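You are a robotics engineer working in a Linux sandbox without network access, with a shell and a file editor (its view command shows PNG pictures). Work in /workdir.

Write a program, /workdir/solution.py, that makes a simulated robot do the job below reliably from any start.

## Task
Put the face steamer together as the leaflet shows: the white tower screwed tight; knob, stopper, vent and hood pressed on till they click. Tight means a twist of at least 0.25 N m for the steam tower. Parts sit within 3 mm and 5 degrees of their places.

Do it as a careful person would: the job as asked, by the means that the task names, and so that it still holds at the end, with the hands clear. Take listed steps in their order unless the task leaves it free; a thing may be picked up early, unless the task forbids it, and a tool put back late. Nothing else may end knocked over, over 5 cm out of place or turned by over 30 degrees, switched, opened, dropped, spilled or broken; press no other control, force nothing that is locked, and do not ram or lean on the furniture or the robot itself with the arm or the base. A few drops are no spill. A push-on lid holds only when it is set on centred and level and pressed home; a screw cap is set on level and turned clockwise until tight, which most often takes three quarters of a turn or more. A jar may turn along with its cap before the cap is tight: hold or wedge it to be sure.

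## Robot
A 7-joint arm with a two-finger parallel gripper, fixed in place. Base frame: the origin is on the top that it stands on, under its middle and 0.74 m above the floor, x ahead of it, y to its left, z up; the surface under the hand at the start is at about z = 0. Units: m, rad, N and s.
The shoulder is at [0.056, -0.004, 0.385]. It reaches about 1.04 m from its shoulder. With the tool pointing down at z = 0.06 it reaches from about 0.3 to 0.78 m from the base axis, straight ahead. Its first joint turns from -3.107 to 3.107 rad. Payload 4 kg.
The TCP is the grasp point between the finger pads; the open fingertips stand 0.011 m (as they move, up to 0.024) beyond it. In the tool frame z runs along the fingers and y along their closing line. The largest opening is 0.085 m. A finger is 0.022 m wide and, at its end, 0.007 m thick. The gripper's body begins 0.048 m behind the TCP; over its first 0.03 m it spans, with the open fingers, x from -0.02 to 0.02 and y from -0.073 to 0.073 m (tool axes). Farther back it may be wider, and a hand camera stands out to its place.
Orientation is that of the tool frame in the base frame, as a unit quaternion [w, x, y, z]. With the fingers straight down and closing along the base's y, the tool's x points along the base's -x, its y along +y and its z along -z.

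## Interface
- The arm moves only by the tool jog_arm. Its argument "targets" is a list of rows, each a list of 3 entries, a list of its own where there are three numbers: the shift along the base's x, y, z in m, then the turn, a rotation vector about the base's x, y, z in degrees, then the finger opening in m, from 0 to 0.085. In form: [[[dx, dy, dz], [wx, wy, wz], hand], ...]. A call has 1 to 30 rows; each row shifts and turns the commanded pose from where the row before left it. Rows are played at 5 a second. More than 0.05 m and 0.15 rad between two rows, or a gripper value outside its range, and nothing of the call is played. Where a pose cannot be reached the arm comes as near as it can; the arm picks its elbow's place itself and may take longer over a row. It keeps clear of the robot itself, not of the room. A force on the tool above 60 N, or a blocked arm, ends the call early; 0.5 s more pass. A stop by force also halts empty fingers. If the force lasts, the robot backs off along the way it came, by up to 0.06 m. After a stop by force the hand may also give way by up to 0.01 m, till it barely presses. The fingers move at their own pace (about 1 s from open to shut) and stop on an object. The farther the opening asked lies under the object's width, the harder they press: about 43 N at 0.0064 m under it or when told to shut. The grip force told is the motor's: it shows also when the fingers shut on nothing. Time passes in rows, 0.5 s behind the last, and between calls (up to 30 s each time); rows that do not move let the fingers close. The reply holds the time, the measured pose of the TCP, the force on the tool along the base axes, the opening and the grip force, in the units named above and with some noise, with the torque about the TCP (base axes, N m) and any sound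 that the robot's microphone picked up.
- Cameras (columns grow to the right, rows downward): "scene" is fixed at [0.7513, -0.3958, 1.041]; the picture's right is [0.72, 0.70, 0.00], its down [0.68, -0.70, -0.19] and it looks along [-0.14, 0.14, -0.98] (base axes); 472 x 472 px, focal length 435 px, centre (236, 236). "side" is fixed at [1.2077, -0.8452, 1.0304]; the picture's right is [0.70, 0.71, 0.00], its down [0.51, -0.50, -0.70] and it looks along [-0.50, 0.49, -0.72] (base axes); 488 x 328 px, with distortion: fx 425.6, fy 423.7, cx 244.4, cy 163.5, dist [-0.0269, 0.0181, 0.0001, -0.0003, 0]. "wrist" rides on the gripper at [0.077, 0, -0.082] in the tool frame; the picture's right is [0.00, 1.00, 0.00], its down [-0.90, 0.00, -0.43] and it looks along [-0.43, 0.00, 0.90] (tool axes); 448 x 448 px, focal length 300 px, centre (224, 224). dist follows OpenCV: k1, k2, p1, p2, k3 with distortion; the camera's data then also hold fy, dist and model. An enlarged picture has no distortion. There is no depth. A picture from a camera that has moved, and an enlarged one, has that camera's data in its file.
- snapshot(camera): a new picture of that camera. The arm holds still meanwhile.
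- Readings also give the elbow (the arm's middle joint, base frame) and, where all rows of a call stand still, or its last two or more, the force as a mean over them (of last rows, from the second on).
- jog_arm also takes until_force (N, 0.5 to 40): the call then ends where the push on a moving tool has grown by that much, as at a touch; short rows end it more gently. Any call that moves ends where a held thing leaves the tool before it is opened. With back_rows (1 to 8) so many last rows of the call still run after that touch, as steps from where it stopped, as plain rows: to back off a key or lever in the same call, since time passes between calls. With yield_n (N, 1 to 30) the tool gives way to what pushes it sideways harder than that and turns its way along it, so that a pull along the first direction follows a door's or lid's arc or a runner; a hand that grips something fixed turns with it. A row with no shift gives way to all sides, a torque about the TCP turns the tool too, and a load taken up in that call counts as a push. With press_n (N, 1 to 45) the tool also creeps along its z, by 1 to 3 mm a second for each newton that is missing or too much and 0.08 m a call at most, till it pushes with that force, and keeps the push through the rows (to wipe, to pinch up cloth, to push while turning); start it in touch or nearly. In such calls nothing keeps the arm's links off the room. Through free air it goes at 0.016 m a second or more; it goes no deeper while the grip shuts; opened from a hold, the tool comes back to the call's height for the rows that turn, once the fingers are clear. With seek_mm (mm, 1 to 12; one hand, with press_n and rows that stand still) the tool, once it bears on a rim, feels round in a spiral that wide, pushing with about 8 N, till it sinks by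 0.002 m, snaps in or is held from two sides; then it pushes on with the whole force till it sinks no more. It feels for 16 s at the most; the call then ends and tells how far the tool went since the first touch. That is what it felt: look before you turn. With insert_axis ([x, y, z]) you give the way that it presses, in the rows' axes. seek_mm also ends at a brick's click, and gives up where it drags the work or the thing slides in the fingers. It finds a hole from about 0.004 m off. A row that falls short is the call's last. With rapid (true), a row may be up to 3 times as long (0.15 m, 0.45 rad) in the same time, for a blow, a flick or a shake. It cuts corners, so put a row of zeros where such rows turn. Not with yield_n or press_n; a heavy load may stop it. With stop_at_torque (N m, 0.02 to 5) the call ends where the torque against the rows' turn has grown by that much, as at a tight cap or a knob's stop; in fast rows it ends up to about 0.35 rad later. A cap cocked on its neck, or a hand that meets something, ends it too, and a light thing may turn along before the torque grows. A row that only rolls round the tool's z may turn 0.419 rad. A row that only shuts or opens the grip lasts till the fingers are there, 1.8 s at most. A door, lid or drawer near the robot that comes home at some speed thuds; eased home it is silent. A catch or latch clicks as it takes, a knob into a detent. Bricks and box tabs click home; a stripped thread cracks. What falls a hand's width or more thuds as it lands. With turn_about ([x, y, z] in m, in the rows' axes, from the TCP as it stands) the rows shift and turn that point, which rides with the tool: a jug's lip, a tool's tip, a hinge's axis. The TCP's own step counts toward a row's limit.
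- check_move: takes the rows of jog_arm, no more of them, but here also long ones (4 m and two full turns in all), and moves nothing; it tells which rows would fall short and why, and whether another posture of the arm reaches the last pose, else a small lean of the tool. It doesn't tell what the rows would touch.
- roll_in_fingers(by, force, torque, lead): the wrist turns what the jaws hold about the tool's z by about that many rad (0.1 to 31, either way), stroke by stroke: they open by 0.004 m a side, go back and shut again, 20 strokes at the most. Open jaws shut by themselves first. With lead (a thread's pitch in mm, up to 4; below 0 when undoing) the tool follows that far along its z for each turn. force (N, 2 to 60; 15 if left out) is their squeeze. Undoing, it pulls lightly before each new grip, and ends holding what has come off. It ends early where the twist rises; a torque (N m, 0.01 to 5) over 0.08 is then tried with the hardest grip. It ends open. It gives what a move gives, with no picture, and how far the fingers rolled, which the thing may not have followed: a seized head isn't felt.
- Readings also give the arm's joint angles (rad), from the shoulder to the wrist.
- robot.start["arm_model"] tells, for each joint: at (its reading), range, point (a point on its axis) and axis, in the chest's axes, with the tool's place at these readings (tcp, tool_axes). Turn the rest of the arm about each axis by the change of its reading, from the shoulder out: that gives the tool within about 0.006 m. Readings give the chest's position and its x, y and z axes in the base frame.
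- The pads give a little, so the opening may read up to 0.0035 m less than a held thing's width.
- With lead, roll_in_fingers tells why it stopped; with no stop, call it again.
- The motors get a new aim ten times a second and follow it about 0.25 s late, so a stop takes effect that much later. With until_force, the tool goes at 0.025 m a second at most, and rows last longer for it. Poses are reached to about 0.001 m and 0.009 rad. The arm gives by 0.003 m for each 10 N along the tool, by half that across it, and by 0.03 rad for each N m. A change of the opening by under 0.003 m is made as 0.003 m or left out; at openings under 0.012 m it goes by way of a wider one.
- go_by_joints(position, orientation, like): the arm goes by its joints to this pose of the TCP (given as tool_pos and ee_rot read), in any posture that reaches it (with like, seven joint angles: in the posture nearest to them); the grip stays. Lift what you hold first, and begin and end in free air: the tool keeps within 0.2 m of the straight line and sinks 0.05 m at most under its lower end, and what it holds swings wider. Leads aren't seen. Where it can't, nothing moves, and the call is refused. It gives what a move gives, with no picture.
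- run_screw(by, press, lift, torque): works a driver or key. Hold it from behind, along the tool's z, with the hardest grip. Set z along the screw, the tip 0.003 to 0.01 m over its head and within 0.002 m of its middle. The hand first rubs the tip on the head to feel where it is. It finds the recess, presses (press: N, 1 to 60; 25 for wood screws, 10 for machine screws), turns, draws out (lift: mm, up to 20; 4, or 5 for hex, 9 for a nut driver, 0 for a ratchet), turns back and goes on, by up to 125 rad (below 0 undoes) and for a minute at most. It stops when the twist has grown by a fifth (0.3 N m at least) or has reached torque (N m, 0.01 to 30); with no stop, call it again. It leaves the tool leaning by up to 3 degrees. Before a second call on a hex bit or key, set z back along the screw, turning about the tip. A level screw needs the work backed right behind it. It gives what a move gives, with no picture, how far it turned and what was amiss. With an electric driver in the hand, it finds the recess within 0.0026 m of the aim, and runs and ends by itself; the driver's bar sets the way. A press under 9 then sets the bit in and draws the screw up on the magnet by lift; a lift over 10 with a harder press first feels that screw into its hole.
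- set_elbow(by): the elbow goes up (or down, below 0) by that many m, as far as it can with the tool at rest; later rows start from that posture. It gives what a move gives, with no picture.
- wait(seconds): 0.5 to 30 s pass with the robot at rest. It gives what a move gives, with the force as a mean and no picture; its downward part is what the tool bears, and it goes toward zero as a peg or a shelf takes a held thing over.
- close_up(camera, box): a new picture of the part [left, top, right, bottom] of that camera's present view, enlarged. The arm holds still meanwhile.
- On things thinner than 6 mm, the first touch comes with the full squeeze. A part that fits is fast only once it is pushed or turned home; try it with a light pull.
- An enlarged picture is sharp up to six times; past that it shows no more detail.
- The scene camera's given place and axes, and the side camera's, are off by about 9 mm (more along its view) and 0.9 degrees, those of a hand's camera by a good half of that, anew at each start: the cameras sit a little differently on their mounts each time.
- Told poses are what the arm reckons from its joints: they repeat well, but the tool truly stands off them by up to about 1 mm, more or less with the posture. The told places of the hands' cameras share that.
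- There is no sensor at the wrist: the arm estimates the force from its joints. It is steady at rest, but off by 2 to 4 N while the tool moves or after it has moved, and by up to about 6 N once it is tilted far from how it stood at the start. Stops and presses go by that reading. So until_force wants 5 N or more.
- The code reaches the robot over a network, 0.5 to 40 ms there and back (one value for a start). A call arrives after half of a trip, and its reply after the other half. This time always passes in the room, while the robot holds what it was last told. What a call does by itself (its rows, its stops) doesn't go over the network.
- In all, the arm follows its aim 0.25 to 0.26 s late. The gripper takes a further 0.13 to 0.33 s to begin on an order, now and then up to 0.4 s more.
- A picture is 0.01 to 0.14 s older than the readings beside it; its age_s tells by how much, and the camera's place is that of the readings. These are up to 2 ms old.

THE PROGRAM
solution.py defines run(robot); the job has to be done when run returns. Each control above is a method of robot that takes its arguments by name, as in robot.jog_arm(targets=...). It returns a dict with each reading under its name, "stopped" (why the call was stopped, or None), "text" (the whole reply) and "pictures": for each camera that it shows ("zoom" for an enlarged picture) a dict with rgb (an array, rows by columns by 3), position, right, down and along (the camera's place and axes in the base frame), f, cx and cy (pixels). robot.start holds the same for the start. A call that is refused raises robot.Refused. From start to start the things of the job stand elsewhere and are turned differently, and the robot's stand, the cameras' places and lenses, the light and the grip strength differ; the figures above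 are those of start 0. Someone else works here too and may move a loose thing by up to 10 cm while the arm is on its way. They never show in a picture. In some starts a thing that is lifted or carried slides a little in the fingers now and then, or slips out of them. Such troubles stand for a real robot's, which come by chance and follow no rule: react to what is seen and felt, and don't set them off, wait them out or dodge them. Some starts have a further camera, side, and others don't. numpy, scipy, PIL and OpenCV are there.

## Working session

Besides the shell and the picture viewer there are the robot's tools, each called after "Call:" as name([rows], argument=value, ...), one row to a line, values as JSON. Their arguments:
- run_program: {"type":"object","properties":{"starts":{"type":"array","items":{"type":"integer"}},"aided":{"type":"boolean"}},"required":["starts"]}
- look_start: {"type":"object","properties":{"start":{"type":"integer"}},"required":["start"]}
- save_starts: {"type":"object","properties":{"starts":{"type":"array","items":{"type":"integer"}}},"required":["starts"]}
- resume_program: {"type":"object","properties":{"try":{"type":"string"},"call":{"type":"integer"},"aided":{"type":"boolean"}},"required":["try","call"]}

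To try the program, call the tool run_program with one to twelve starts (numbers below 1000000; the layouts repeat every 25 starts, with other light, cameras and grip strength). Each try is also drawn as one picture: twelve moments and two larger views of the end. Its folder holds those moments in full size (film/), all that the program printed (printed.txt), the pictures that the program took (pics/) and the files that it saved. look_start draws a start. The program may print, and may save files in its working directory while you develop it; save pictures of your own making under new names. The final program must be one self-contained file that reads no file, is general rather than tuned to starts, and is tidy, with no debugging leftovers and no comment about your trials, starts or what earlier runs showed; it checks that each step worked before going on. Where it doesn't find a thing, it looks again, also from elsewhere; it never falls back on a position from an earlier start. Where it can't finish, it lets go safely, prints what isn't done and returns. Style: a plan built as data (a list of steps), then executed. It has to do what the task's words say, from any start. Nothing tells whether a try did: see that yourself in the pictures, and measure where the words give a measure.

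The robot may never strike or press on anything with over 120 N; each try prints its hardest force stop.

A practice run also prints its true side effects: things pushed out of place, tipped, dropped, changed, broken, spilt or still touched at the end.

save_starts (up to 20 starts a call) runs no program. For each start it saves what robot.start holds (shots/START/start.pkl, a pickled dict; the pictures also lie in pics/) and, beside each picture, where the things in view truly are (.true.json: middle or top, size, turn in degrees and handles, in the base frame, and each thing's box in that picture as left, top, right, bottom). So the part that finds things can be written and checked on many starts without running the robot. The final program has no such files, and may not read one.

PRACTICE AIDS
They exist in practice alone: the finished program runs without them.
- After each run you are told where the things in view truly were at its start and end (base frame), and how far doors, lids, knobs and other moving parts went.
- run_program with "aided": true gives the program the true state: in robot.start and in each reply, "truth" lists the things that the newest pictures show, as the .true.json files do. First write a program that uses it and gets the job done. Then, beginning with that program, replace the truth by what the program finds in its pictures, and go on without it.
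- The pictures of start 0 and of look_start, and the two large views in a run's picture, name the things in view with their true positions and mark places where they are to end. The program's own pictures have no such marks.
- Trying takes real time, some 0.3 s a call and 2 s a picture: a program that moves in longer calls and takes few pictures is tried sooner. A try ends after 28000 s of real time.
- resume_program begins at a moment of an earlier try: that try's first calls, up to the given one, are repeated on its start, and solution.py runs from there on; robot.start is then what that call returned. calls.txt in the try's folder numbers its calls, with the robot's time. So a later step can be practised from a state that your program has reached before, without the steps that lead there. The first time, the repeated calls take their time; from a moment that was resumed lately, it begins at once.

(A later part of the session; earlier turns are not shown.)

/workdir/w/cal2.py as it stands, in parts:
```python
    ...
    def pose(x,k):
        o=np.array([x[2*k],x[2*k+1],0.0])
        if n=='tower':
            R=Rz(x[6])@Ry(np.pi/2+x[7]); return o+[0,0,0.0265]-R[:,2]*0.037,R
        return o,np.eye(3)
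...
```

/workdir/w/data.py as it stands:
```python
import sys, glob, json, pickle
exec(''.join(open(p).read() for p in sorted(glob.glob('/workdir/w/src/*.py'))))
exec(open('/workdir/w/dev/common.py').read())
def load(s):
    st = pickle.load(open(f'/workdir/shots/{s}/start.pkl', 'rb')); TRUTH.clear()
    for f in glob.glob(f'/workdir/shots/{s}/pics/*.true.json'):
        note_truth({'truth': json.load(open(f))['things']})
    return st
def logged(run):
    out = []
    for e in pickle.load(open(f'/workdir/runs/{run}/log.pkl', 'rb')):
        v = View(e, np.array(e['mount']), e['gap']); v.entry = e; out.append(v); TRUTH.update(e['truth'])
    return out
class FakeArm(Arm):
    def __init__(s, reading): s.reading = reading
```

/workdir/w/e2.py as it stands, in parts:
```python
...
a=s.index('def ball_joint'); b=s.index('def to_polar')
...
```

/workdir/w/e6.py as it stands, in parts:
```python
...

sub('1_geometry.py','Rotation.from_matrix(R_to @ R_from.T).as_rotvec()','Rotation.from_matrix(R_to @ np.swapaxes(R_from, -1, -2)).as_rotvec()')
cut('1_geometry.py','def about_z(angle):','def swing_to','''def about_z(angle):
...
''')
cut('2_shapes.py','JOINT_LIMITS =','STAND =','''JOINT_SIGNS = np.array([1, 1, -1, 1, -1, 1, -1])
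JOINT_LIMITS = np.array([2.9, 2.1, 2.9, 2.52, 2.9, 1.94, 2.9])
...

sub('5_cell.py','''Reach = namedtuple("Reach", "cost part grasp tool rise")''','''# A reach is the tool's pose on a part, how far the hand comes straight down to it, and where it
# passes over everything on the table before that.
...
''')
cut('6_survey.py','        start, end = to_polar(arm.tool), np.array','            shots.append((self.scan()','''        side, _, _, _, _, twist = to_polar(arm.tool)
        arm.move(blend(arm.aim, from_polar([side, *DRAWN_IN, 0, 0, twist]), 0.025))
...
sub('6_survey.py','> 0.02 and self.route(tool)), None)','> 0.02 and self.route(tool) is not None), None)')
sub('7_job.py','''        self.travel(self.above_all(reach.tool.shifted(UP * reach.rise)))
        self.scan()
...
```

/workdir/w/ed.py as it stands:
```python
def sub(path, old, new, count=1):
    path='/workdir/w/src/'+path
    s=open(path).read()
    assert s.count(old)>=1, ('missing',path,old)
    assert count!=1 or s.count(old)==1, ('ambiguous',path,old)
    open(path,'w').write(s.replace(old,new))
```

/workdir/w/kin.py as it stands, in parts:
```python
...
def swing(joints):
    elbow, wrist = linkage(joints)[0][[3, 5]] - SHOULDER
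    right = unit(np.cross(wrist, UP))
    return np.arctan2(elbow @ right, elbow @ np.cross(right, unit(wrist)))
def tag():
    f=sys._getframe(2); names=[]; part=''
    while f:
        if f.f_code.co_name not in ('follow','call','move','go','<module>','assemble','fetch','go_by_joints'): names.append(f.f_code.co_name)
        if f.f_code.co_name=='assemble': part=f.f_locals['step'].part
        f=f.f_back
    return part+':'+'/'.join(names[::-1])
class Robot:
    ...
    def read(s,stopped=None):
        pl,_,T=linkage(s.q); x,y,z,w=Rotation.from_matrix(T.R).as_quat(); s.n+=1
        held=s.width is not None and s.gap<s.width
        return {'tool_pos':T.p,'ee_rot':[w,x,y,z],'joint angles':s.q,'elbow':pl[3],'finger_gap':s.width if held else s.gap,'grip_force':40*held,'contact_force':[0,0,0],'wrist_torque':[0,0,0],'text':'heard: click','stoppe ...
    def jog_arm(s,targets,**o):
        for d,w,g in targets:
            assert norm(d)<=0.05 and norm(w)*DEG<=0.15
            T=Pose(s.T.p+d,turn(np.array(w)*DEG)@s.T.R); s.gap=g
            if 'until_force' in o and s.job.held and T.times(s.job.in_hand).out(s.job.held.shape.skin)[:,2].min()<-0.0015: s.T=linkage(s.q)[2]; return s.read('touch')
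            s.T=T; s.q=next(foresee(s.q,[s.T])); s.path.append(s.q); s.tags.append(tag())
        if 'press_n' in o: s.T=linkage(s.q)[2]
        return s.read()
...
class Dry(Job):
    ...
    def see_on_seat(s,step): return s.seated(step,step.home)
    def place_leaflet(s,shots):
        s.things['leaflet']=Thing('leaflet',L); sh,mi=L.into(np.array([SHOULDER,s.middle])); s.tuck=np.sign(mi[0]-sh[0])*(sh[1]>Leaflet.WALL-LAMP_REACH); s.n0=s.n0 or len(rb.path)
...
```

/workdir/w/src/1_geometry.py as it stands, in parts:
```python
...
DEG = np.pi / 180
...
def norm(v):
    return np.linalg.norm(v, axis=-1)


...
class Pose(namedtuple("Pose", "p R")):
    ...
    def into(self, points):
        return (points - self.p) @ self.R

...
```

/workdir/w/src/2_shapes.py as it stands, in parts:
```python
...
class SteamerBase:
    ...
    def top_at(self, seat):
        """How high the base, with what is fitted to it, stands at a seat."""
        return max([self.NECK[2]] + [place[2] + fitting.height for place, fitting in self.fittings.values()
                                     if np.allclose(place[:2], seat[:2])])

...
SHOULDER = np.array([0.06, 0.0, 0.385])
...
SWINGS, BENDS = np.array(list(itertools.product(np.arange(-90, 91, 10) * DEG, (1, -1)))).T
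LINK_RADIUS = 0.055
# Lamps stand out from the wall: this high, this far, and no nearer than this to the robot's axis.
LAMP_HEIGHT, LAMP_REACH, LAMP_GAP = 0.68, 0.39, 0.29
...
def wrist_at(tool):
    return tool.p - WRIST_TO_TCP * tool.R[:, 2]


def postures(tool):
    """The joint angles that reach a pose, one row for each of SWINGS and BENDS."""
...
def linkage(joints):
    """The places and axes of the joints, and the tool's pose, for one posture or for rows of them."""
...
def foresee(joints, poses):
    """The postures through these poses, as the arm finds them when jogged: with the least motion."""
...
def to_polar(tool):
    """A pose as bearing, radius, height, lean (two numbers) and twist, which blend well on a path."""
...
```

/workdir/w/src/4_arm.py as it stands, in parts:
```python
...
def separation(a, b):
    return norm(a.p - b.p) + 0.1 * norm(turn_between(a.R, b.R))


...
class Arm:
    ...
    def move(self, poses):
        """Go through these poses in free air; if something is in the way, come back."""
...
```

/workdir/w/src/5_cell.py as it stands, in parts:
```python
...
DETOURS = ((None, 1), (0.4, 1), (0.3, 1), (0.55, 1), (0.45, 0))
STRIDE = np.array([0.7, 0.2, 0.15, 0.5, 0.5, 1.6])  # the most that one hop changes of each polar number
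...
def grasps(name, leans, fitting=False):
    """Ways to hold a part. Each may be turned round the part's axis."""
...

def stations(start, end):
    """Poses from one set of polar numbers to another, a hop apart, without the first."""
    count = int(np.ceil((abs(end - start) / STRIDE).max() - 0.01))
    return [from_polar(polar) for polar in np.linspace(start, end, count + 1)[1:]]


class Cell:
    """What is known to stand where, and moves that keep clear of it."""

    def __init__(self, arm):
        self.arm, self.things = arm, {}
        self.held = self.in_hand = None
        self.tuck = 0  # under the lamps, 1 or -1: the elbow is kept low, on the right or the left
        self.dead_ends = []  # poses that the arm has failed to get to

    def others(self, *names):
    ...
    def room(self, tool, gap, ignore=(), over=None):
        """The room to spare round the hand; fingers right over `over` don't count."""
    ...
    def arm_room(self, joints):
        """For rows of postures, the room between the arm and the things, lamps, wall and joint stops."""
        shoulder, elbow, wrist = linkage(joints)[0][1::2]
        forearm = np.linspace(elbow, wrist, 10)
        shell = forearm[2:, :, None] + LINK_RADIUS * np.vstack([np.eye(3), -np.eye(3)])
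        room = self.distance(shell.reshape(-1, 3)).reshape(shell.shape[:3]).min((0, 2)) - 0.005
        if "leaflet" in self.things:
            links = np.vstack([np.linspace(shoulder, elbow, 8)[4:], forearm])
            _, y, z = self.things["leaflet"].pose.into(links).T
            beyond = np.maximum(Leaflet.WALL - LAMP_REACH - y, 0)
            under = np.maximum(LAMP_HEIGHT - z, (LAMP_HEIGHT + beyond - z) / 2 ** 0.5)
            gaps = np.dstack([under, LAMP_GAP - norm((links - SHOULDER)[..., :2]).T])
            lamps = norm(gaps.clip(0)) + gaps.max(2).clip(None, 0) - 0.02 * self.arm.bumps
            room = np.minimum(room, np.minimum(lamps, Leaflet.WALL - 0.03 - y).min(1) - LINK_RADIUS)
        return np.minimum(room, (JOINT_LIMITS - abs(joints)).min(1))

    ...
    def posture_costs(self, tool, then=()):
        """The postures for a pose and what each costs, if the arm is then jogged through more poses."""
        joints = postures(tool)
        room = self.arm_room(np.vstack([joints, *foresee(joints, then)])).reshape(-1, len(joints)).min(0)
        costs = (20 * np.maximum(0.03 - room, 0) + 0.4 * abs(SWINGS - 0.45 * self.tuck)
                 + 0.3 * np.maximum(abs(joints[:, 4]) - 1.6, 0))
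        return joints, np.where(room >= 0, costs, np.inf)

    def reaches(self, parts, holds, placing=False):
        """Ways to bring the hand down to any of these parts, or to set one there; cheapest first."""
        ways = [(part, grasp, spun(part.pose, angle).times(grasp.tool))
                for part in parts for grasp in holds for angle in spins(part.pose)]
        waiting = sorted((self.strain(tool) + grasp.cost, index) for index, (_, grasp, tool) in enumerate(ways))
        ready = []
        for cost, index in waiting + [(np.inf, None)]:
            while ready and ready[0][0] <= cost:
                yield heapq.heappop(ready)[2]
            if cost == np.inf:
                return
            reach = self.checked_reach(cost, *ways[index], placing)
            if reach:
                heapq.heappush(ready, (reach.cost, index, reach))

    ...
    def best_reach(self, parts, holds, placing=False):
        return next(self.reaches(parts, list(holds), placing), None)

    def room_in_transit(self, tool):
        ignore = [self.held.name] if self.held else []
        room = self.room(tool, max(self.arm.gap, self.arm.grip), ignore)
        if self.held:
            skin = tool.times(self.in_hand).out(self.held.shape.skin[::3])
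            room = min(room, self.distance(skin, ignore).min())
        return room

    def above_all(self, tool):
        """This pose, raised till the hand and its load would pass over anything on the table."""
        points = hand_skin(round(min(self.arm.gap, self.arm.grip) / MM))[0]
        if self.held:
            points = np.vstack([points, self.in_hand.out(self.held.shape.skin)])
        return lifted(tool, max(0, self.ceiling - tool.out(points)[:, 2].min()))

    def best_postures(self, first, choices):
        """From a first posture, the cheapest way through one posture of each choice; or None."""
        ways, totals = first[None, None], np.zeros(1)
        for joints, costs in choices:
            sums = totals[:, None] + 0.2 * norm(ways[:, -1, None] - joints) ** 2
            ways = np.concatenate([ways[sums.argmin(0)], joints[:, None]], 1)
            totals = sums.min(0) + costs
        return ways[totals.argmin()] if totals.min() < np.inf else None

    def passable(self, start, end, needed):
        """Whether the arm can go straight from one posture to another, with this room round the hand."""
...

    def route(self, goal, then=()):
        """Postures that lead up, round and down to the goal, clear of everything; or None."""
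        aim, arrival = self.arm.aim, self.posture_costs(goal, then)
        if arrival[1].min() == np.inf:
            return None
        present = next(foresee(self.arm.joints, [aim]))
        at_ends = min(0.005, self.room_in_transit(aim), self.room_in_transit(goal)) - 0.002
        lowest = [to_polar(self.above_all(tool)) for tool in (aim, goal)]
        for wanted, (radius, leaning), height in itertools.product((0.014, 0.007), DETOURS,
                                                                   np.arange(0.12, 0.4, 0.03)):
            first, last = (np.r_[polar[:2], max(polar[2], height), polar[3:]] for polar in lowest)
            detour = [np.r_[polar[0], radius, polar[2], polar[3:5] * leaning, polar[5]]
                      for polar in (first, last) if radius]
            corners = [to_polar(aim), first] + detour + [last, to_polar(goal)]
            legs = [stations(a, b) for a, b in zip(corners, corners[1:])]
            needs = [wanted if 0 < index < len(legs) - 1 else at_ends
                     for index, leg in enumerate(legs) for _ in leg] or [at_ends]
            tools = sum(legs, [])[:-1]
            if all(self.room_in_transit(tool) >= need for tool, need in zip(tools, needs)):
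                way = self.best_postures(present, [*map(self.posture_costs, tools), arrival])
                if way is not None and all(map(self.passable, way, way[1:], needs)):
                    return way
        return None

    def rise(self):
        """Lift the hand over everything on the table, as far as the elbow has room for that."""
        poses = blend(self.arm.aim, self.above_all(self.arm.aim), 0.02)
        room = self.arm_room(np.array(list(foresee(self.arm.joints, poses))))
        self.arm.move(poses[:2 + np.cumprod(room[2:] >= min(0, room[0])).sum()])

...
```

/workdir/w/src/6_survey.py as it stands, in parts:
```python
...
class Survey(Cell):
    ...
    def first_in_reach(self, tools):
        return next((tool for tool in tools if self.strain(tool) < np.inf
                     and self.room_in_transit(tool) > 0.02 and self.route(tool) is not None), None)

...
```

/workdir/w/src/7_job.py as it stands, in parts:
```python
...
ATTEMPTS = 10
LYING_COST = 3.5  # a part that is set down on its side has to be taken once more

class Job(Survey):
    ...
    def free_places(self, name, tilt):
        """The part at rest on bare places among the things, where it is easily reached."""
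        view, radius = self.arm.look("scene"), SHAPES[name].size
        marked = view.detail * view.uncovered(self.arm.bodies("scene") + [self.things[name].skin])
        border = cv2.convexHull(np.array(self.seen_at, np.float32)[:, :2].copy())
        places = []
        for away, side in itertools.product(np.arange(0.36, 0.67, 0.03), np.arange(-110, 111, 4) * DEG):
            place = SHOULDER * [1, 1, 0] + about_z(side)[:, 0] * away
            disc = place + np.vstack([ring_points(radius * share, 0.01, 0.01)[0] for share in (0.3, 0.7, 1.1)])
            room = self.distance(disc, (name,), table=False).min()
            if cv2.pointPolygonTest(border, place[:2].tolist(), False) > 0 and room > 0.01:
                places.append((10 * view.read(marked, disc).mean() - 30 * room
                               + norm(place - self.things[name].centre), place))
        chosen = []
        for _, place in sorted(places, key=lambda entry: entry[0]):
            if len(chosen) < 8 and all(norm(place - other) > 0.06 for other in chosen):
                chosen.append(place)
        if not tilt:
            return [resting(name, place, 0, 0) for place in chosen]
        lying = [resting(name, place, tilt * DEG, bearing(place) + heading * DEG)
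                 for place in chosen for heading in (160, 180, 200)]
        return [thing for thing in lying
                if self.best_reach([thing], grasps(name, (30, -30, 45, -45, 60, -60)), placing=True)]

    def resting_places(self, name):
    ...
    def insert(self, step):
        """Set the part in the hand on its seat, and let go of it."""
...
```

```bash
cd /workdir; python3 - <<'EOF'
import sys; sys.path.insert(0,'w')
from ed import sub
sub('1_geometry.py','    return np.linalg.norm(v, axis=-1)','    return np.sqrt(np.einsum("...i,...i", v, v))')
sub('2_shapes.py','if np.allclose(place[:2], seat[:2])','if place[0] == seat[0]')
s=open('w/kin.py').read()
s=s.replace("    def place_leaflet","""    def passable(s,a,b,need):
        r=super().passable(a,b,need)
        if not r:
            joints = np.linspace(a,b, int(abs(b-a).max() / 0.06) + 3); places, axes = linkage(joints)[2]; room, straight = s.arm_room(joints), np.linspace(places[0], places[-1], len(places))
            print(a.round(2),b.round(2),round(swing(a)/DEG),round(swing(b)/DEG),'room',room[0].round(3),room.min().round(3),room[-1].round(3),'dev',norm(places-straight).max().round(3),(places[:,2].min()-straight[:,2].min()).round(3),need,min(s.room_in_transit(t) for t in map(Pose,places,axes)).round(3),file=sys.stderr)
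        return r
    def place_leaflet""")
open('/tmp/kin_dbg.py','w').write(s)
EOF
timeout 8 python3 /tmp/kin_dbg.py 0 0 2>&1 | awk 'NR<14 || NR%25==0' | head -30
```

```text
[-0.42  0.17 -0.    2.27  0.    0.36  2.1 ] [-1.4   0.9  -1.56  2.13 -1.93 -1.13  2.61] 0 60 room 0.035 -0.026 0.035 dev 0.156 -0.004 0.014 0.034
[-0.42  0.17 -0.    2.27  0.    0.36  2.1 ] [-1.4   0.9  -1.56  2.13 -1.93 -1.13  2.61] 0 60 room 0.035 -0.026 0.035 dev 0.156 -0.004 0.014 0.034
[-0.42  0.17 -0.    2.27  0.    0.36  2.1 ] [-1.41  0.9  -1.56  2.13 -1.93 -1.13  2.61] 0 60 room 0.035 -0.026 0.035 dev 0.156 -0.004 0.014 0.034
[-0.42  0.17 -0.    2.27  0.    0.36  2.1 ] [-1.42  0.89 -1.59  2.11 -1.96 -1.15  2.64] 0 60 room 0.035 -0.025 0.035 dev 0.16 -0.004 0.014 0.034
[-0.42  0.17 -0.    2.27  0.    0.36  2.1 ] [-1.43  0.87 -1.61  2.1  -1.99 -1.16  2.66] 0 60 room 0.035 -0.024 0.031 dev 0.164 -0.005 0.014 0.034
[-0.42  0.17 -0.    2.27  0.    0.36  2.1 ] [-1.44  0.86 -1.63  2.08 -2.02 -1.18  2.68] 0 60 room 0.035 -0.023 0.024 dev 0.168 -0.006 0.014 0.034
[-0.42  0.1  -0.    2.21 -0.    0.48  2.1 ] [-1.44  0.94 -1.8   2.03 -2.01 -1.37  2.66] 0 70 room 0.023 -0.025 0.017 dev 0.205 -0.008 0.014 0.034
[-0.42  0.21  0.    2.21 -0.    0.37  2.1 ] [-1.41  0.9  -1.57  2.15 -1.93 -1.13  2.6 ] 0 60 room 0.022 -0.026 0.035 dev 0.156 -0.004 0.014 0.034
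[-0.42  0.21  0.    2.21 -0.    0.37  2.1 ] [-1.41  0.9  -1.57  2.15 -1.93 -1.13  2.6 ] 0 60 room 0.022 -0.026 0.035 dev 0.156 -0.004 0.014 0.034
[-0.42  0.21  0.    2.21 -0.    0.37  2.1 ] [-1.41  0.9  -1.57  2.14 -1.93 -1.13  2.6 ] 0 60 room 0.022 -0.025 0.035 dev 0.157 -0.004 0.014 0.034
[-0.42  0.21  0.    2.21 -0.    0.37  2.1 ] [-1.43  0.88 -1.59  2.13 -1.96 -1.14  2.63] 0 60 room 0.022 -0.025 0.035 dev 0.161 -0.005 0.014 0.034
[-0.42  0.21  0.    2.21 -0.    0.37  2.1 ] [-1.44  0.87 -1.62  2.11 -1.99 -1.16  2.65] 0 60 room 0.022 -0.024 0.03 dev 0.164 -0.005 0.014 0.034
[-0.42  0.21  0.    2.21 -0.    0.37  2.1 ] [-1.45  0.86 -1.64  2.1  -2.02 -1.17  2.67] 0 60 room 0.022 -0.023 0.024 dev 0.168 -0.006 0.014 0.034
[-0.42  0.17 -0.    2.27  0.    0.36  2.1 ] [-1.15  0.84 -1.27  1.75  1.15  1.    1.19] 0 50 room 0.035 -0.039 0.028 dev 0.077 -0.051 0.014 0.034
[-1.12  0.2  -0.81  2.16  0.35  0.52  1.75] [-1.41  1.06 -1.91  2.05 -1.96 -1.52  2.58] 10 80 room 0.009 -0.019 0.024 dev 0.266 0.0 0.007 0.034
[-0.42  0.17 -0.    2.27  0.    0.36  2.1 ] [-1.39  0.78 -1.43  2.11  1.13  0.98 -0.21] 0 50 room 0.035 -0.021 0.017 dev 0.091 -0.042 0.014 0.034
[-1.29  0.17 -0.98  2.21  0.35  0.51  1.74] [-1.2   0.91 -1.47  1.71  1.2   1.18  1.18] 10 60 room 0.023 -0.034 0.023 dev 0.029 -0.007 0.014 0.034
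[-1.16  0.5  -0.74  2.29  0.65  0.57 -2.23] [-1.18  0.87 -0.97  1.74  0.84  1.01 -2.26] 20 40 room 0.012 -0.022 0.035 dev 0.007 -0.0 0.007 0.034
[-0.42  0.17 -0.    2.27  0.    0.36  2.1 ] [-1.33  0.99 -1.71  2.02 -1.96 -1.41  2.6 ] 0 70 room 0.035 -0.031 0.035 dev 0.193 -0.008 0.014 0.034
[-0.42  0.17 -0.    2.27  0.    0.36  2.1 ] [-1.15  0.82 -1.29  1.71  0.83  1.27  1.35] 0 50 room 0.035 -0.042 0.02 dev 0.07 -0.045 0.014 0.034
[-1.87  0.13 -1.59  2.26  0.32  0.73  0.24] [-1.38  1.03 -1.98  2.13 -2.19 -1.69  0.95] 10 80 room 0.035 -0.014 0.017 dev 0.342 0.0 0.007 0.034
[-1.26  0.35 -1.04  2.21  0.76  0.51  1.34] [-1.34  0.89 -1.59  2.13  1.21  1.22 -0.37] 20 60 room 0.02 -0.018 0.03 dev 0.03 -0.008 0.014 0.034
[-0.42  0.17 -0.    2.27  0.    0.36  2.1 ] [-1.32  0.91 -1.55  2.11 -1.9  -1.21  2.77] 0 60 room 0.035 -0.028 0.035 dev 0.165 -0.002 0.007 0.034
```

```bash
cd /workdir/w; cat >> ed.py <<'EOF'
def cut(path, start, end, new):
    p='/workdir/w/src/'+path; s=open(p).read(); i=s.index(start); j=s.index(end,i) if end else len(s)
    open(p,'w').write(s[:i]+new+s[j:])
EOF
cat > e7.py <<'EOF'
from ed import sub, cut
sub('2_shapes.py',"# Lamps stand out from the wall: this high, this far, and no nearer than this to the robot's axis.","# Lamps stand out from the wall: this high, this far, and at least this far along it from the robot.")
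sub('5_cell.py','''            _, y, z = self.things["leaflet"].pose.into(links).T
''','''            wall = self.things["leaflet"].pose
            x, y, z = wall.into(links).T
''')
sub('5_cell.py','LAMP_GAP - norm((links - SHOULDER)[..., :2]).T])','LAMP_GAP - abs(x - wall.into(SHOULDER)[0])])')
sub('5_cell.py','''class Cell:
''','''def between(start, end):
    """Postures along the straight way from one to another."""
    return np.linspace(start, end, int(abs(end - start).max() / 0.06) + 3)


class Cell:
''')
cut('5_cell.py','    def best_postures','    def route','''    def arm_passes(self, start, end):
        """Whether the arm has room from one posture to another, and the tool goes nearly straight."""
        joints = between(start, end)
        places, room = linkage(joints)[2].p, self.arm_room(joints)
        stray = places - np.linspace(places[0], places[-1], len(places))
        return room.min() >= min(0, room[0]) - 0.005 and norm(stray).max() < 0.08 and stray[:, 2].min() > -0.03

    def best_way(self, choices):
        """The cheapest way that the arm can take through one posture of each choice; or None."""
        hops = [costs + 0.1 * norm(start[:, None] - end) ** 2
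                for (start, _), (end, costs) in zip(choices, choices[1:])]
        for _ in range(25):
            picks, totals = np.zeros((1, 1), int), np.zeros(1)
            for hop in hops:
                sums = totals[:, None] + hop
                picks, totals = np.c_[picks[sums.argmin(0)], np.arange(hop.shape[1])], sums.min(0)
            if totals.min() == np.inf:
                break
            picks = picks[totals.argmin()]
            way = [joints[pick] for (joints, _), pick in zip(choices, picks)]
            for index, hop in enumerate(hops):
                if not self.arm_passes(way[index], way[index + 1]):
                    hop[picks[index], picks[index + 1]] = np.inf
                    break
            else:
                return way
        return None

''')
cut('5_cell.py','        present = next(foresee','    def rise','''        present = next(foresee(self.arm.joints, [aim]))[None], None
        at_ends = min(0.005, self.room_in_transit(aim), self.room_in_transit(goal)) - 0.002
        lowest = [to_polar(self.above_all(tool)) for tool in (aim, goal)]
        for wanted, (radius, leaning), height, fewest in itertools.product(
                (0.014, 0.007), DETOURS, np.arange(0.12, 0.4, 0.04), (0, 3)):
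            first, last = (np.r_[polar[:2], max(polar[2], height), polar[3:]] for polar in lowest)
            detour = [np.r_[polar[0], radius, polar[2], polar[3:5] * leaning, polar[5]]
                      for polar in (first, last) if radius]
            corners = [first] + detour + [last]
            up, down = stations(to_polar(aim), first), stations(last, to_polar(goal))
            across = [tool for a, b in zip(corners, corners[1:]) for tool in stations(a, b, fewest)]
            tools = (up + across + down)[:-1]
            needs = [at_ends] * len(up) + [wanted] * len(across) + [at_ends] * (len(down) + 1)
            if all(self.room_in_transit(tool) >= need for tool, need in zip(tools, needs)):
                way = self.best_way([present, *map(self.posture_costs, tools), arrival])
                if way and all(self.room_in_transit(tool) >= need for a, b, need in zip(way, way[1:], needs)
                               for tool in map(Pose, *linkage(between(a, b))[2])):
                    return way
        return None

''')
sub('5_cell.py','def stations(start, end):','def stations(start, end, fewest=0):')
sub('5_cell.py','count = int(np.ceil((abs(end - start) / STRIDE).max() - 0.01))','count = max(fewest, int(np.ceil((abs(end - start) / STRIDE).max() - 0.01)))')
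sub('6_survey.py','self.route(tool) is not None','self.route(tool)')
EOF
python3 e7.py; cd ..; timeout 200 python3 w/kin.py 0 0 3 5
```

```text
0 tuck 1.0 cal 6 calls 341 hops 76 181s lamp 83/73/22 sw 0..57 lim -0.04 cpu 12 towe90:2.0/18 tw24 
3 tuck 1.0 cal 6 calls 348 hops 83 192s lamp 2/57/17 sw 0..66 lim -0.04 cpu 15 towe90:2.2/18 tw24 
5 tuck 0.0 cal 6 calls 340 hops 75 159s lamp 169/165/20 sw -24..38 lim -0.13 cpu 8 towe90:1.6/45 tw24 
```

```bash
cd /workdir; cat > w/kinall.sh <<'EOF'
#!/bin/bash
cd /workdir
timeout 560 python3 w/kin.py $1 0 1 2 3 4 5 6 7 8 9 > /tmp/k0.txt 2>&1 &
timeout 560 python3 w/kin.py $1 10 11 12 13 14 15 16 17 18 19 > /tmp/k1.txt 2>&1
wait; cat /tmp/k0.txt /tmp/k1.txt | cut -c1-${2:-330}
EOF
chmod +x w/kinall.sh; export OMP_NUM_THREADS=1 OPENBLAS_NUM_THREADS=1; w/kinall.sh 0
```

```text
0 tuck 1.0 cal 6 calls 341 hops 76 181s lamp 83/73/22 sw 0..57 lim -0.04 cpu 13 towe90:2.0/18 tw24 
1 tuck 1.0 cal 6 calls 338 hops 73 166s lamp 94/82/36 sw -0..57 lim -0.04 cpu 14 towe90:1.9/30 tw24 
2 tuck 1.0 cal 6 calls 341 hops 76 175s lamp -40/46/31 sw -10..57 lim -0.04 cpu 14 towe90:1.9/18 tw24 
3 tuck 1.0 cal 6 calls 348 hops 83 192s lamp 2/57/17 sw 0..66 lim -0.04 cpu 15 towe90:2.2/18 tw24 
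4 tuck 1.0 cal 6 calls 346 hops 81 189s lamp -35/58/20 sw 0..47 lim -0.08 cpu 12 towe90:2.5/18 tw24 
5 tuck 0.0 cal 6 calls 340 hops 75 159s lamp 169/165/20 sw -24..38 lim -0.13 cpu 8 towe90:1.6/45 tw24 
6 tuck 1.0 cal 6 calls 301 hops 81 210s lamp -18/56/28 sw -10..85 lim -0.04 cpu 81 towe90:2.3/60 ['tower: there is no clear way for the arm', 'tower: there is no clear way for the arm', 'tower: there is no clear way for the arm', 'cup: there is no clear way for the arm', 'cup: there is no clear way for the arm', 'cup: there is n
7 tuck 0.0 cal 6 calls 358 hops 80 183s lamp 144/208/61 sw -27..45 lim -0.04 cpu 12 towe90:2.1/45 tw24 hood0:2.2/45 
8 tuck -0.0 cal 6 calls 340 hops 75 182s lamp 5/116/22 sw -38..19 lim -0.10 cpu 11 towe90:2.6/30 tw24 
9 tuck 0.0 cal 6 calls 342 hops 77 168s lamp 69/153/14 sw -26..12 lim -0.07 cpu 8 towe90:1.6/45 tw24 
10 tuck 1.0 cal 6 calls 343 hops 78 182s lamp -29/56/18 sw -0..56 lim -0.04 cpu 13 towe90:1.8/18 tw24 
11 tuck 0.0 cal 6 calls 385 hops 94 204s lamp 178/172/53 sw -20..38 lim -0.10 cpu 17 towe90:1.0/0 towe90:1.9/45 tw24 hood0:2.2/45 
12 tuck -0.0 cal 6 calls 349 hops 71 178s lamp 275/214/66 sw -27..30 lim -0.17 cpu 12 towe90:0.8/0 towe90:3.3/18 tw24 
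13 tuck 1.0 cal 6 calls 219 hops 39 100s lamp 116/97/-328 sw -175..154 lim 31.23 cpu 33 towe90:2.0/18 towe90:2.0/18 towe90:2.0/18 hood0:2.3/45 hood0:2.3/45 hood0:2.3/45 ['filter: the arm did not get where it should (it fell short)', 'filter: the arm did not get where it should (it fell short)', 'filter: the arm did not get where
   lim 478 joint 4 wick:back_off/rise [ 13.57 -13.01   0.56  33.76 -21.61   3.29 -10.8 ] polar [-2.13  0.19  0.72 -0.72 -1.66  1.23] sw 28.0
   lamp 467 tower:pick/pick/approach/travel/rise [10.   -1.18 19.99  1.3  -7.86 -7.19 22.46] polar [ 1.38  0.75  0.58  0.47 -1.09  1.15] sw 99.0
14 tuck 1.0 cal 6 calls 153 hops 35 91s lamp 137/82/-553 sw -179..180 lim 468.47 cpu 22 towe90:1.8/30 towe90:1.8/30 towe90:1.8/30 ['knob: the arm did not get where it should (it fell short)', 'knob: the arm did not get where it should (it fell short)', 'knob: the arm did not get where it should (it fell short)', 'filter: the arm
   lim 538 joint 3 hood:back_off/rise [ -52.88  119.77  471.53  289.18 -166.05  162.14  -99.38] polar [-2.98  0.59  1.02 -0.49 -1.39 -2.01] sw -14.0
   lamp 553 hood:pick/pick/approach/travel/rise [  86.09  111.87  332.25  206.79 -105.73  118.83 -150.17] polar [ 1.42  0.96  0.33 -0.02 -0.99 -2.08] sw 41.0
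15 tuck 1.0 cal 6 calls 348 hops 83 187s lamp 36/91/29 sw -10..57 lim -0.04 cpu 16 towe90:2.2/30 tw24 
16 tuck 1.0 cal 6 calls 364 hops 94 227s lamp -4/59/40 sw -6..86 lim -0.07 cpu 19 towe90:2.3/45 tw24 
17 tuck 0.0 cal 6 calls 349 hops 84 170s lamp 129/196/42 sw -38..28 lim -0.09 cpu 12 towe90:1.7/18 tw24 
18 tuck 1.0 cal 6 calls 352 hops 74 181s lamp 120/87/36 sw -3..47 lim -0.04 cpu 15 towe90:0.1/0 towe90:3.2/18 tw24 
19 tuck 0.0 cal 6 calls 265 hops 61 145s lamp 135/177/24 sw -19..9 lim -0.08 cpu 10 refind refind ['tower: there is no way to take it', 'tower: there is no way to take it', 'tower: there is no way to take it']
```

```bash
cd /workdir; python3 - <<'EOF'
s=open('w/kin.py').read()
s=s.replace("s.T=T; s.q=next(foresee(s.q,[s.T]));","""s.T=T; q0=s.q; s.q=next(foresee(s.q,[s.T]))
            if separation(linkage(s.q)[2],T)>0.004: print('SHORT',tag(),q0.round(2),s.q.round(2),to_polar(T).round(3),norm(wrist_at(T)-SHOULDER),np.round(d,3),file=sys.stderr); raise SystemExit
            pass;""")
s=s.replace("    def place_leaflet","""    def route(s,goal,then=()):
        r=super().route(goal,then)
        if r is None and s.dead_ends and s.dead_ends[-1] is goal:
            print('NOROUTE',tag(),s.arm.joints.round(2),round(swing(s.arm.joints)/DEG),s.arm_room(s.arm.joints[None]),to_polar(s.arm.aim).round(2),to_polar(goal).round(2),s.room_in_transit(s.arm.aim),s.room_in_transit(goal),s.posture_costs(s.arm.aim)[1].round(1),s.posture_costs(goal,then)[1].round(1),file=sys.stderr); raise SystemExit
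        return r
    def place_leaflet""")
open('/tmp/kin_dbg.py','w').write(s)
EOF
for s in 6 13 14; do timeout 100 python3 /tmp/kin_dbg.py 0 $s; done
```

```text
NOROUTE tower:insert/come_over/approach/travel [-1.64  0.72 -0.82  2.03 -2.35 -0.74  2.67] 30 [0.035] [-1.08  0.39  0.16  0.    0.    0.3 ] [-0.48  0.67  0.16  0.   -0.    0.48] 0.034 0.03205132275811268 [0.8 0.9 0.7 0.8 0.7 0.8 0.6 0.7 inf inf inf inf inf inf 0.3 0.6 0.2 0.6
 0.2 inf 0.1 inf 0.  0.3 0.  0.3 0.1 0.3 0.2 0.3 0.2 0.3 0.3 0.4 0.4 0.4
 0.4 0.5] [0.8 0.8 0.7 0.8 0.7 0.8 0.6 0.7 0.5 0.7 0.5 0.7 0.4 0.7 0.3 0.7 0.2 inf
 0.2 inf 0.1 inf 0.  0.4 0.  inf 0.1 inf 0.2 inf 0.2 inf 0.3 inf 0.4 inf
 0.4 inf]
SHORT filter:pick/pick/lower [-1.04  0.72 -0.2   2.42  1.44  0.13 -0.92] [-0.98  0.74 -0.13  2.4   1.55  0.09 -1.04] [-0.884  0.279  0.069 -0.     0.     0.518] 0.27933127286431786 [ 0.     0.    -0.012]
SHORT knob:insert/come_over/approach/travel/rise [-1.31  0.74 -0.27  2.45  1.77  0.18 -1.42] [-1.25  0.69 -0.18  2.47  1.64  0.12 -1.3 ] [-1.115  0.268  0.095  0.     0.     0.348] 0.26905098985554765 [0.    0.    0.019]
```

```bash
cd /workdir/w; cat > e8.py <<'EOF'
from ed import sub, cut
cut('5_cell.py','        joints = postures(tool)\n        room = self.arm_room','    def reaches','''        joints = postures(tool)
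        passed = np.vstack([joints, *foresee(joints, then)])
        room = self.arm_room(passed).reshape(-1, len(joints)).min(0)
        # Where a joint is straight and the one beside it stands across, the arm loses a way to move.
        nimble = np.hypot(np.sin(passed[:, [1, 5]]), np.cos(passed[:, [2, 4]])).reshape(-1, len(joints), 2)
        costs = (20 * np.maximum(0.03 - room, 0) + 0.4 * abs(SWINGS - 0.45 * self.tuck) + 0.2 * (BENDS < 0)
                 + np.maximum(abs(joints[:, 4]) - 1.6, 0) + 3 * np.maximum(0.5 - nimble.min((0, 2)), 0))
        return joints, np.where(room >= 0, costs, np.inf)

''')
sub('5_cell.py','''class Cell:
''','''def hop_costs(starts, ends):
    """What it costs to go straight from each posture for one pose to each for another."""
    halfway = linkage((starts[:, None] + ends).reshape(-1, 7) / 2)[2].p
    stray = norm(halfway - (linkage(starts[0])[2].p + linkage(ends[0])[2].p) / 2)
    return 0.1 * norm(starts[:, None] - ends) ** 2 + 200 * stray.reshape(len(starts), -1) ** 2


class Cell:
''')
sub('5_cell.py','''        hops = [costs + 0.1 * norm(start[:, None] - end) ** 2
                for (start, _), (end, costs) in zip(choices, choices[1:])]''','''        hops = [hop_costs(starts, ends) + costs for (starts, _), (ends, costs) in zip(choices, choices[1:])]''')
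sub('5_cell.py','norm(stray).max() < 0.08 and stray[:, 2].min() > -0.03','norm(stray).max() < 0.15 and stray[:, 2].min() > -0.04')
EOF
python3 e8.py; cd ..; export OMP_NUM_THREADS=1 OPENBLAS_NUM_THREADS=1; w/kinall.sh 0 250
```

```text
0 tuck 1.0 cal 6 calls 342 hops 77 180s lamp 83/73/22 sw 0..57 lim -0.04 cpu 13 towe90:2.2/18 tw24 
1 tuck 1.0 cal 6 calls 340 hops 75 166s lamp 94/82/36 sw -0..57 lim -0.04 cpu 14 towe90:2.1/30 tw24 
2 tuck 1.0 cal 6 calls 339 hops 74 171s lamp -40/46/31 sw -10..57 lim -0.04 cpu 16 towe90:2.1/18 tw24 
3 tuck 1.0 cal 6 calls 336 hops 71 176s lamp 2/57/41 sw 0..47 lim -0.06 cpu 14 towe90:2.3/45 tw24 
4 tuck 1.0 cal 6 calls 345 hops 80 187s lamp -35/58/20 sw 0..47 lim -0.05 cpu 12 towe90:2.7/18 tw24 
5 tuck 0.0 cal 6 calls 339 hops 74 158s lamp 169/165/26 sw -24..28 lim -0.13 cpu 8 towe90:1.8/45 tw24 
6 tuck 1.0 cal 6 calls 346 hops 81 198s lamp -18/56/23 sw -0..47 lim -0.06 cpu 12 towe90:2.3/60 tw24 
7 tuck 0.0 cal 6 calls 358 hops 80 180s lamp 144/208/61 sw -27..45 lim -0.04 cpu 13 towe90:2.3/45 tw24 hood0:2.4/45 
8 tuck -0.0 cal 6 calls 342 hops 77 182s lamp 5/116/22 sw -38..19 lim -0.10 cpu 11 towe90:2.8/30 tw24 
9 tuck 0.0 cal 6 calls 343 hops 78 169s lamp 69/153/14 sw -16..43 lim -0.07 cpu 9 towe90:1.8/45 tw24 
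10 tuck 1.0 cal 6 calls 343 hops 78 182s lamp -29/56/18 sw -0..56 lim -0.04 cpu 14 towe90:2.0/18 tw24 
11 tuck 0.0 cal 6 calls 385 hops 94 204s lamp 178/172/53 sw -30..38 lim -0.10 cpu 18 towe90:1.0/0 towe90:2.1/45 tw24 hood0:2.4/45 
12 tuck -0.0 cal 6 calls 441 hops 81 158s lamp 275/214/66 sw -19..9 lim -0.17 cpu 29 towe90:0.8/0 towe90:0.0/0 towe90:0.0/0 towe90:0.0/0 towe90:0.0/0 towe90:0.0/0 towe90:0.0/0 towe90:0.0/0 towe90:0.0/0 towe90:0.0/0 towe90:0.0/0 towe90:0.0/0 ["tower: 
13 tuck 1.0 cal 6 calls 363 hops 85 203s lamp 116/97/35 sw -9..86 lim -0.10 cpu 17 towe90:2.2/18 tw24 hood0:2.4/45 
14 tuck 1.0 cal 6 calls 345 hops 80 183s lamp 137/82/24 sw -0..56 lim -0.08 cpu 13 towe90:2.0/30 tw24 
15 tuck 1.0 cal 6 calls 356 hops 91 204s lamp 36/91/29 sw -19..85 lim -0.04 cpu 15 towe90:2.4/30 tw24 
16 tuck 1.0 cal 6 calls 354 hops 89 215s lamp -4/59/40 sw 0..86 lim -0.07 cpu 17 towe90:2.5/45 tw24 
17 tuck 0.0 cal 6 calls 352 hops 87 183s lamp 129/196/42 sw -85..28 lim -0.10 cpu 13 towe90:1.9/18 tw24 
18 tuck 1.0 cal 6 calls 352 hops 74 179s lamp 120/87/36 sw -3..47 lim -0.04 cpu 15 towe90:0.1/0 towe90:3.5/18 tw24 
19 tuck 0.0 cal 6 calls 265 hops 61 143s lamp 135/177/25 sw -10..10 lim -0.08 cpu 10 refind refind ['tower: there is no way to take it', 'tower: there is no way to take it', 'tower: there is no way to take it']
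```

```bash
cd /workdir/w; cat > e9.py <<'EOF'
from ed import sub, cut
sub('7_job.py','''        return [thing for thing in lying
                if self.best_reach([thing], grasps(name, (30, -30, 45, -45, 60, -60)), placing=True)]
''','''        holds = list(grasps(name, (45, -45, 60, -60)))
        retaken = filter(None, (self.best_reach([thing], holds, placing=True) for thing in lying))
        return [reach.part for reach in sorted(retaken, key=lambda reach: reach.cost)[:5]]
''')
sub('7_job.py','LYING_COST = 3.5','LYING_COST = 4')
EOF
python3 e9.py; cd ..; export OMP_NUM_THREADS=1 OPENBLAS_NUM_THREADS=1; (timeout 300 python3 w/kin.py 0 12 18 > /tmp/k0.txt &) ; timeout 300 python3 w/kin.py 0 11; sleep 15; cat /tmp/k0.txt; w/kinall.sh 1 420
```

```text
11 tuck 0.0 cal 6 calls 386 hops 95 207s lamp 178/172/51 sw -20..38 lim -0.10 cpu 19 towe90:1.0/0 towe90:2.0/60 tw24 hood0:2.4/45 
12 tuck -0.0 cal 6 calls 350 hops 72 173s lamp 275/214/66 sw -27..10 lim -0.17 cpu 13 towe90:0.8/0 towe90:2.0/45 tw24 
18 tuck 1.0 cal 6 calls 350 hops 72 174s lamp 120/87/36 sw 0..47 lim -0.04 cpu 16 towe90:0.1/0 towe90:2.0/60 tw24 
0 tuck 1.0 cal 6 calls 511 hops 108 258s lamp 83/73/28 sw 0..87 lim -0.04 cpu 63 knob90:2.4/18 knob90:0.7/0 knob90:0.7/0 knob90:0.7/0 knob90:0.7/0 knob90:0.7/0 knob90:0.7/0 knob90:0.7/0 knob90:0.7/0 knob90:0.7/0 knob90:0.7/0 knob90:0.7/0 filt90:3.8/18 refind refind tw24 wick90:2.0/0 wick90:4.6/30 refind refind hood66:2.9/21 ["knob: it can't be held so that it can be fitted", "knob: it can't be held so that it can be 
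1 tuck 1.0 cal 6 calls 419 hops 101 249s lamp 94/82/33 sw -19..57 lim -0.04 cpu 34 knob180:3.8/60 filt90:2.9/18 towe90:2.1/18 tw24 stop90:4.4/18 stop64:1.7/19 vent97:2.0/52 hood66:3.1/21 ['knob: there is no place to set it down', 'knob: there is no place to set it down', 'knob: there is no place to set it down']
2 tuck 1.0 cal 6 calls 252 hops 71 167s lamp -40/46/32 sw -9..71 lim -0.22 cpu 43 refind refind filt90:3.6/18 refind refind refind refind cup180:3.6/60 stop90:1.9/0 stop64:1.7/19 refind refind ['knob: there is no way to take it', 'knob: there is no way to take it', 'knob: there is no way to take it', 'seal: there is no way to take it', 'seal: there is no way to take it', 'seal: there is no way to take it', 'tower: th
3 tuck 1.0 cal 6 calls 316 hops 74 176s lamp 2/57/33 sw 0..48 lim -0.11 cpu 41 knob90:1.0/0 knob90:4.3/45 filt90:3.6/30 refind refind tw24 refind refind refind refind stop64:2.3/34 refind refind ['seal: there is no way to take it', 'seal: there is no way to take it', 'seal: there is no way to take it', 'cup: there is no way to take it', 'cup: there is no way to take it', 'cup: there is no way to take it', 'tank: ther
4 tuck 1.0 cal 6 calls 269 hops 74 176s lamp -35/58/-10 sw -86..47 lim -0.10 cpu 41 knob90:4.4/30 refind refind cup80:0.5/10 cup80:1.9/35 refind refind refind refind refind refind ['tower: there is no way to take it', 'tower: there is no way to take it', 'tower: there is no way to take it', 'wick: there is no way to take it', 'wick: there is no way to take it', 'wick: there is no way to take it', 'stopper: there is n
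   lamp 1047 hood:insert/come_over/approach/travel/rise [ 0.37  0.88  1.12  1.5   2.33 -1.27 -2.02] polar [-0.22  0.51  0.25  0.    0.    0.49] sw -47.0
5 tuck 0.0 cal 6 calls 318 hops 77 184s lamp 169/165/25 sw -25..62 lim -0.14 cpu 39 refind refind refind refind tw24 refind refind stop90:2.0/18 stop64:1.7/19 vent97:2.3/37 hood66:2.6/76 ['knob: there is no way to take it', 'knob: there is no way to take it', 'knob: there is no way to take it', 'seal: there is no way to take it', 'seal: there is no way to take it', 'seal: there is no way to take it', 'cup: there is n
6 tuck 1.0 cal 6 calls 415 hops 111 325s lamp -18/56/37 sw -19..85 lim -0.07 cpu 26 knob90:3.9/30 filt115:3.3/25 filt90:2.9/30 tw24 cup80:2.1/20 
7 tuck 0.0 cal 6 calls 371 hops 91 231s lamp 144/208/57 sw -60..20 lim -0.02 cpu 19 refind refind towe90:3.2/18 tw24 wick90:3.5/45 tank180:2.1/60 stop90:3.5/18 stop64:2.8/4 ['seal: there is no way to take it', 'seal: there is no way to take it', 'seal: there is no way to take it', 'tank: there is no place to set it down', 'tank: there is no place to set it down', 'tank: there is no place to set it down']
8 tuck -0.0 cal 6 calls 426 hops 90 179s lamp 5/116/16 sw -19..19 lim -0.16 cpu 62 refind refind refind refind refind refind tank90:0.0/0 tank90:2.0/30 vent97:0.8/7 vent97:0.3/7 vent97:0.3/7 vent97:0.3/7 vent97:0.3/7 vent97:0.3/7 vent97:0.3/7 vent97:0.3/7 vent97:0.3/7 vent97:0.3/7 vent97:0.3/7 vent97:0.3/7 ['knob: there is no way to take it', 'knob: there is no way to take it', 'knob: there is no way to take it', 'to
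9 tuck 0.0 cal 6 calls 377 hops 98 237s lamp 69/153/14 sw -26..60 lim -0.07 cpu 33 refind refind towe180:2.2/60 towe90:3.4/18 tw24 wick90:3.9/30 refind refind vent97:0.8/7 vent97:1.9/67 ['filter: there is no way to take it', 'filter: there is no way to take it', 'filter: there is no way to take it', 'stopper: there is no way to take it', 'stopper: there is no way to take it', 'stopper: there is no way to take it']
10 tuck 1.0 cal 6 calls 303 hops 75 177s lamp -29/56/36 sw -0..48 lim -0.04 cpu 34 filt90:3.0/18 refind refind tw24 refind refind tank90:2.5/18 refind refind ['seal: there is no way to take it', 'seal: there is no way to take it', 'seal: there is no way to take it', 'cup: there is no way to take it', 'cup: there is no way to take it', 'cup: there is no way to take it', 'hood: there is no way to take it', 'hood: there
11 tuck 0.0 cal 6 calls 296 hops 80 197s lamp 178/172/54 sw -38..28 lim -0.03 cpu 45 refind refind refind refind towe90:2.0/18 tw24 wick90:2.9/30 tank90:0.4/0 tank90:1.8/60 refind refind vent180:2.6/60 refind refind ['knob: there is no way to take it', 'knob: there is no way to take it', 'knob: there is no way to take it', 'seal: there is no way to take it', 'seal: there is no way to take it', 'seal: there is no way 
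12 tuck -0.0 cal 6 calls 543 hops 112 240s lamp 275/214/66 sw -39..10 lim -0.04 cpu 69 knob90:4.1/45 filt115:2.6/25 filt90:3.2/30 towe90:3.2/18 tw24 refind refind wick90:1.0/0 wick90:0.6/0 wick90:0.6/0 wick90:0.6/0 wick90:0.6/0 wick90:0.6/0 wick90:0.6/0 wick90:0.6/0 wick90:0.6/0 wick90:0.6/0 wick90:0.6/0 wick90:0.6/0 stop90:1.2/18 stop64:1.6/19 vent180:2.7/60 refind refind ['cup: there is no way to take it', 'cup: th
13 tuck 1.0 cal 6 calls 359 hops 93 225s lamp 116/97/33 sw -0..70 lim -0.14 cpu 31 refind refind refind refind tw24 cup80:1.8/20 tank180:2.2/60 tank90:2.1/30 stop90:3.5/45 hood66:2.4/76 ['knob: there is no way to take it', 'knob: there is no way to take it', 'knob: there is no way to take it', 'filter: there is no way to take it', 'filter: there is no way to take it', 'filter: there is no way to take it']
14 tuck 1.0 cal 6 calls 353 hops 85 210s lamp 137/82/46 sw -10..49 lim -0.04 cpu 32 knob90:4.4/30 filt115:2.1/25 filt90:3.0/60 refind refind tw24 wick90:3.6/45 tank180:2.9/60 vent180:2.4/60 hood66:2.9/61 ['seal: there is no way to take it', 'seal: there is no way to take it', 'seal: there is no way to take it', 'tank: there is no place to set it down', 'tank: there is no place to set it down', 'tank: there is no plac
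15 tuck 1.0 cal 6 calls 374 hops 99 259s lamp 36/91/48 sw -0..57 lim -0.04 cpu 39 knob180:3.8/60 towe90:1.6/30 towe90:1.9/45 tw24 cup180:3.2/60 tank90:0.7/0 tank90:2.1/45 refind refind vent97:3.1/38 vent97:3.7/37 refind refind ['knob: there is no place to set it down', 'knob: there is no place to set it down', 'knob: there is no place to set it down', 'cup: there is no place to set it down', 'cup: there is no place t
16 tuck 1.0 cal 6 calls 262 hops 70 195s lamp -4/59/45 sw 0..86 lim -0.04 cpu 43 knob180:4.2/45 filt115:2.6/25 filt90:3.0/45 refind refind tw24 tank180:2.9/72 refind refind vent180:2.4/60 refind refind ['knob: there is no place to set it down', 'knob: there is no place to set it down', 'knob: there is no place to set it down', 'seal: there is no way to take it', 'seal: there is no way to take it', 'seal: there is no 
17 tuck 0.0 cal 6 calls 345 hops 85 227s lamp 129/196/48 sw -28..86 lim -0.04 cpu 38 refind refind filt90:3.4/18 towe90:3.2/18 tw24 cup80:1.5/10 cup80:1.6/35 tank90:2.1/18 refind refind refind refind ['knob: there is no way to take it', 'knob: there is no way to take it', 'knob: there is no way to take it', 'vent: there is no way to take it', 'vent: there is no way to take it', 'vent: there is no way to take it', 'ho
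18 tuck 1.0 cal 6 calls 134 hops 43 118s lamp 120/87/45 sw 0..47 lim -0.10 cpu 69 refind refind refind refind refind refind refind refind refind refind wick90:3.5/30 refind refind refind refind refind refind ['knob: there is no way to take it', 'knob: there is no way to take it', 'knob: there is no way to take it', 'filter: there is no way to take it', 'filter: there is no way to take it', 'filter: there is no way to
19 tuck 0.0 cal 6 calls 294 hops 82 196s lamp 135/177/19 sw -19..21 lim -0.10 cpu 33 refind refind refind refind refind refind cup80:1.1/8 cup80:2.4/35 refind refind vent97:0.9/7 vent97:2.3/52 hood66:2.9/21 ['knob: there is no way to take it', 'knob: there is no way to take it', 'knob: there is no way to take it', 'filter: there is no way to take it', 'filter: there is no way to take it', 'filter: there is no way to 
```

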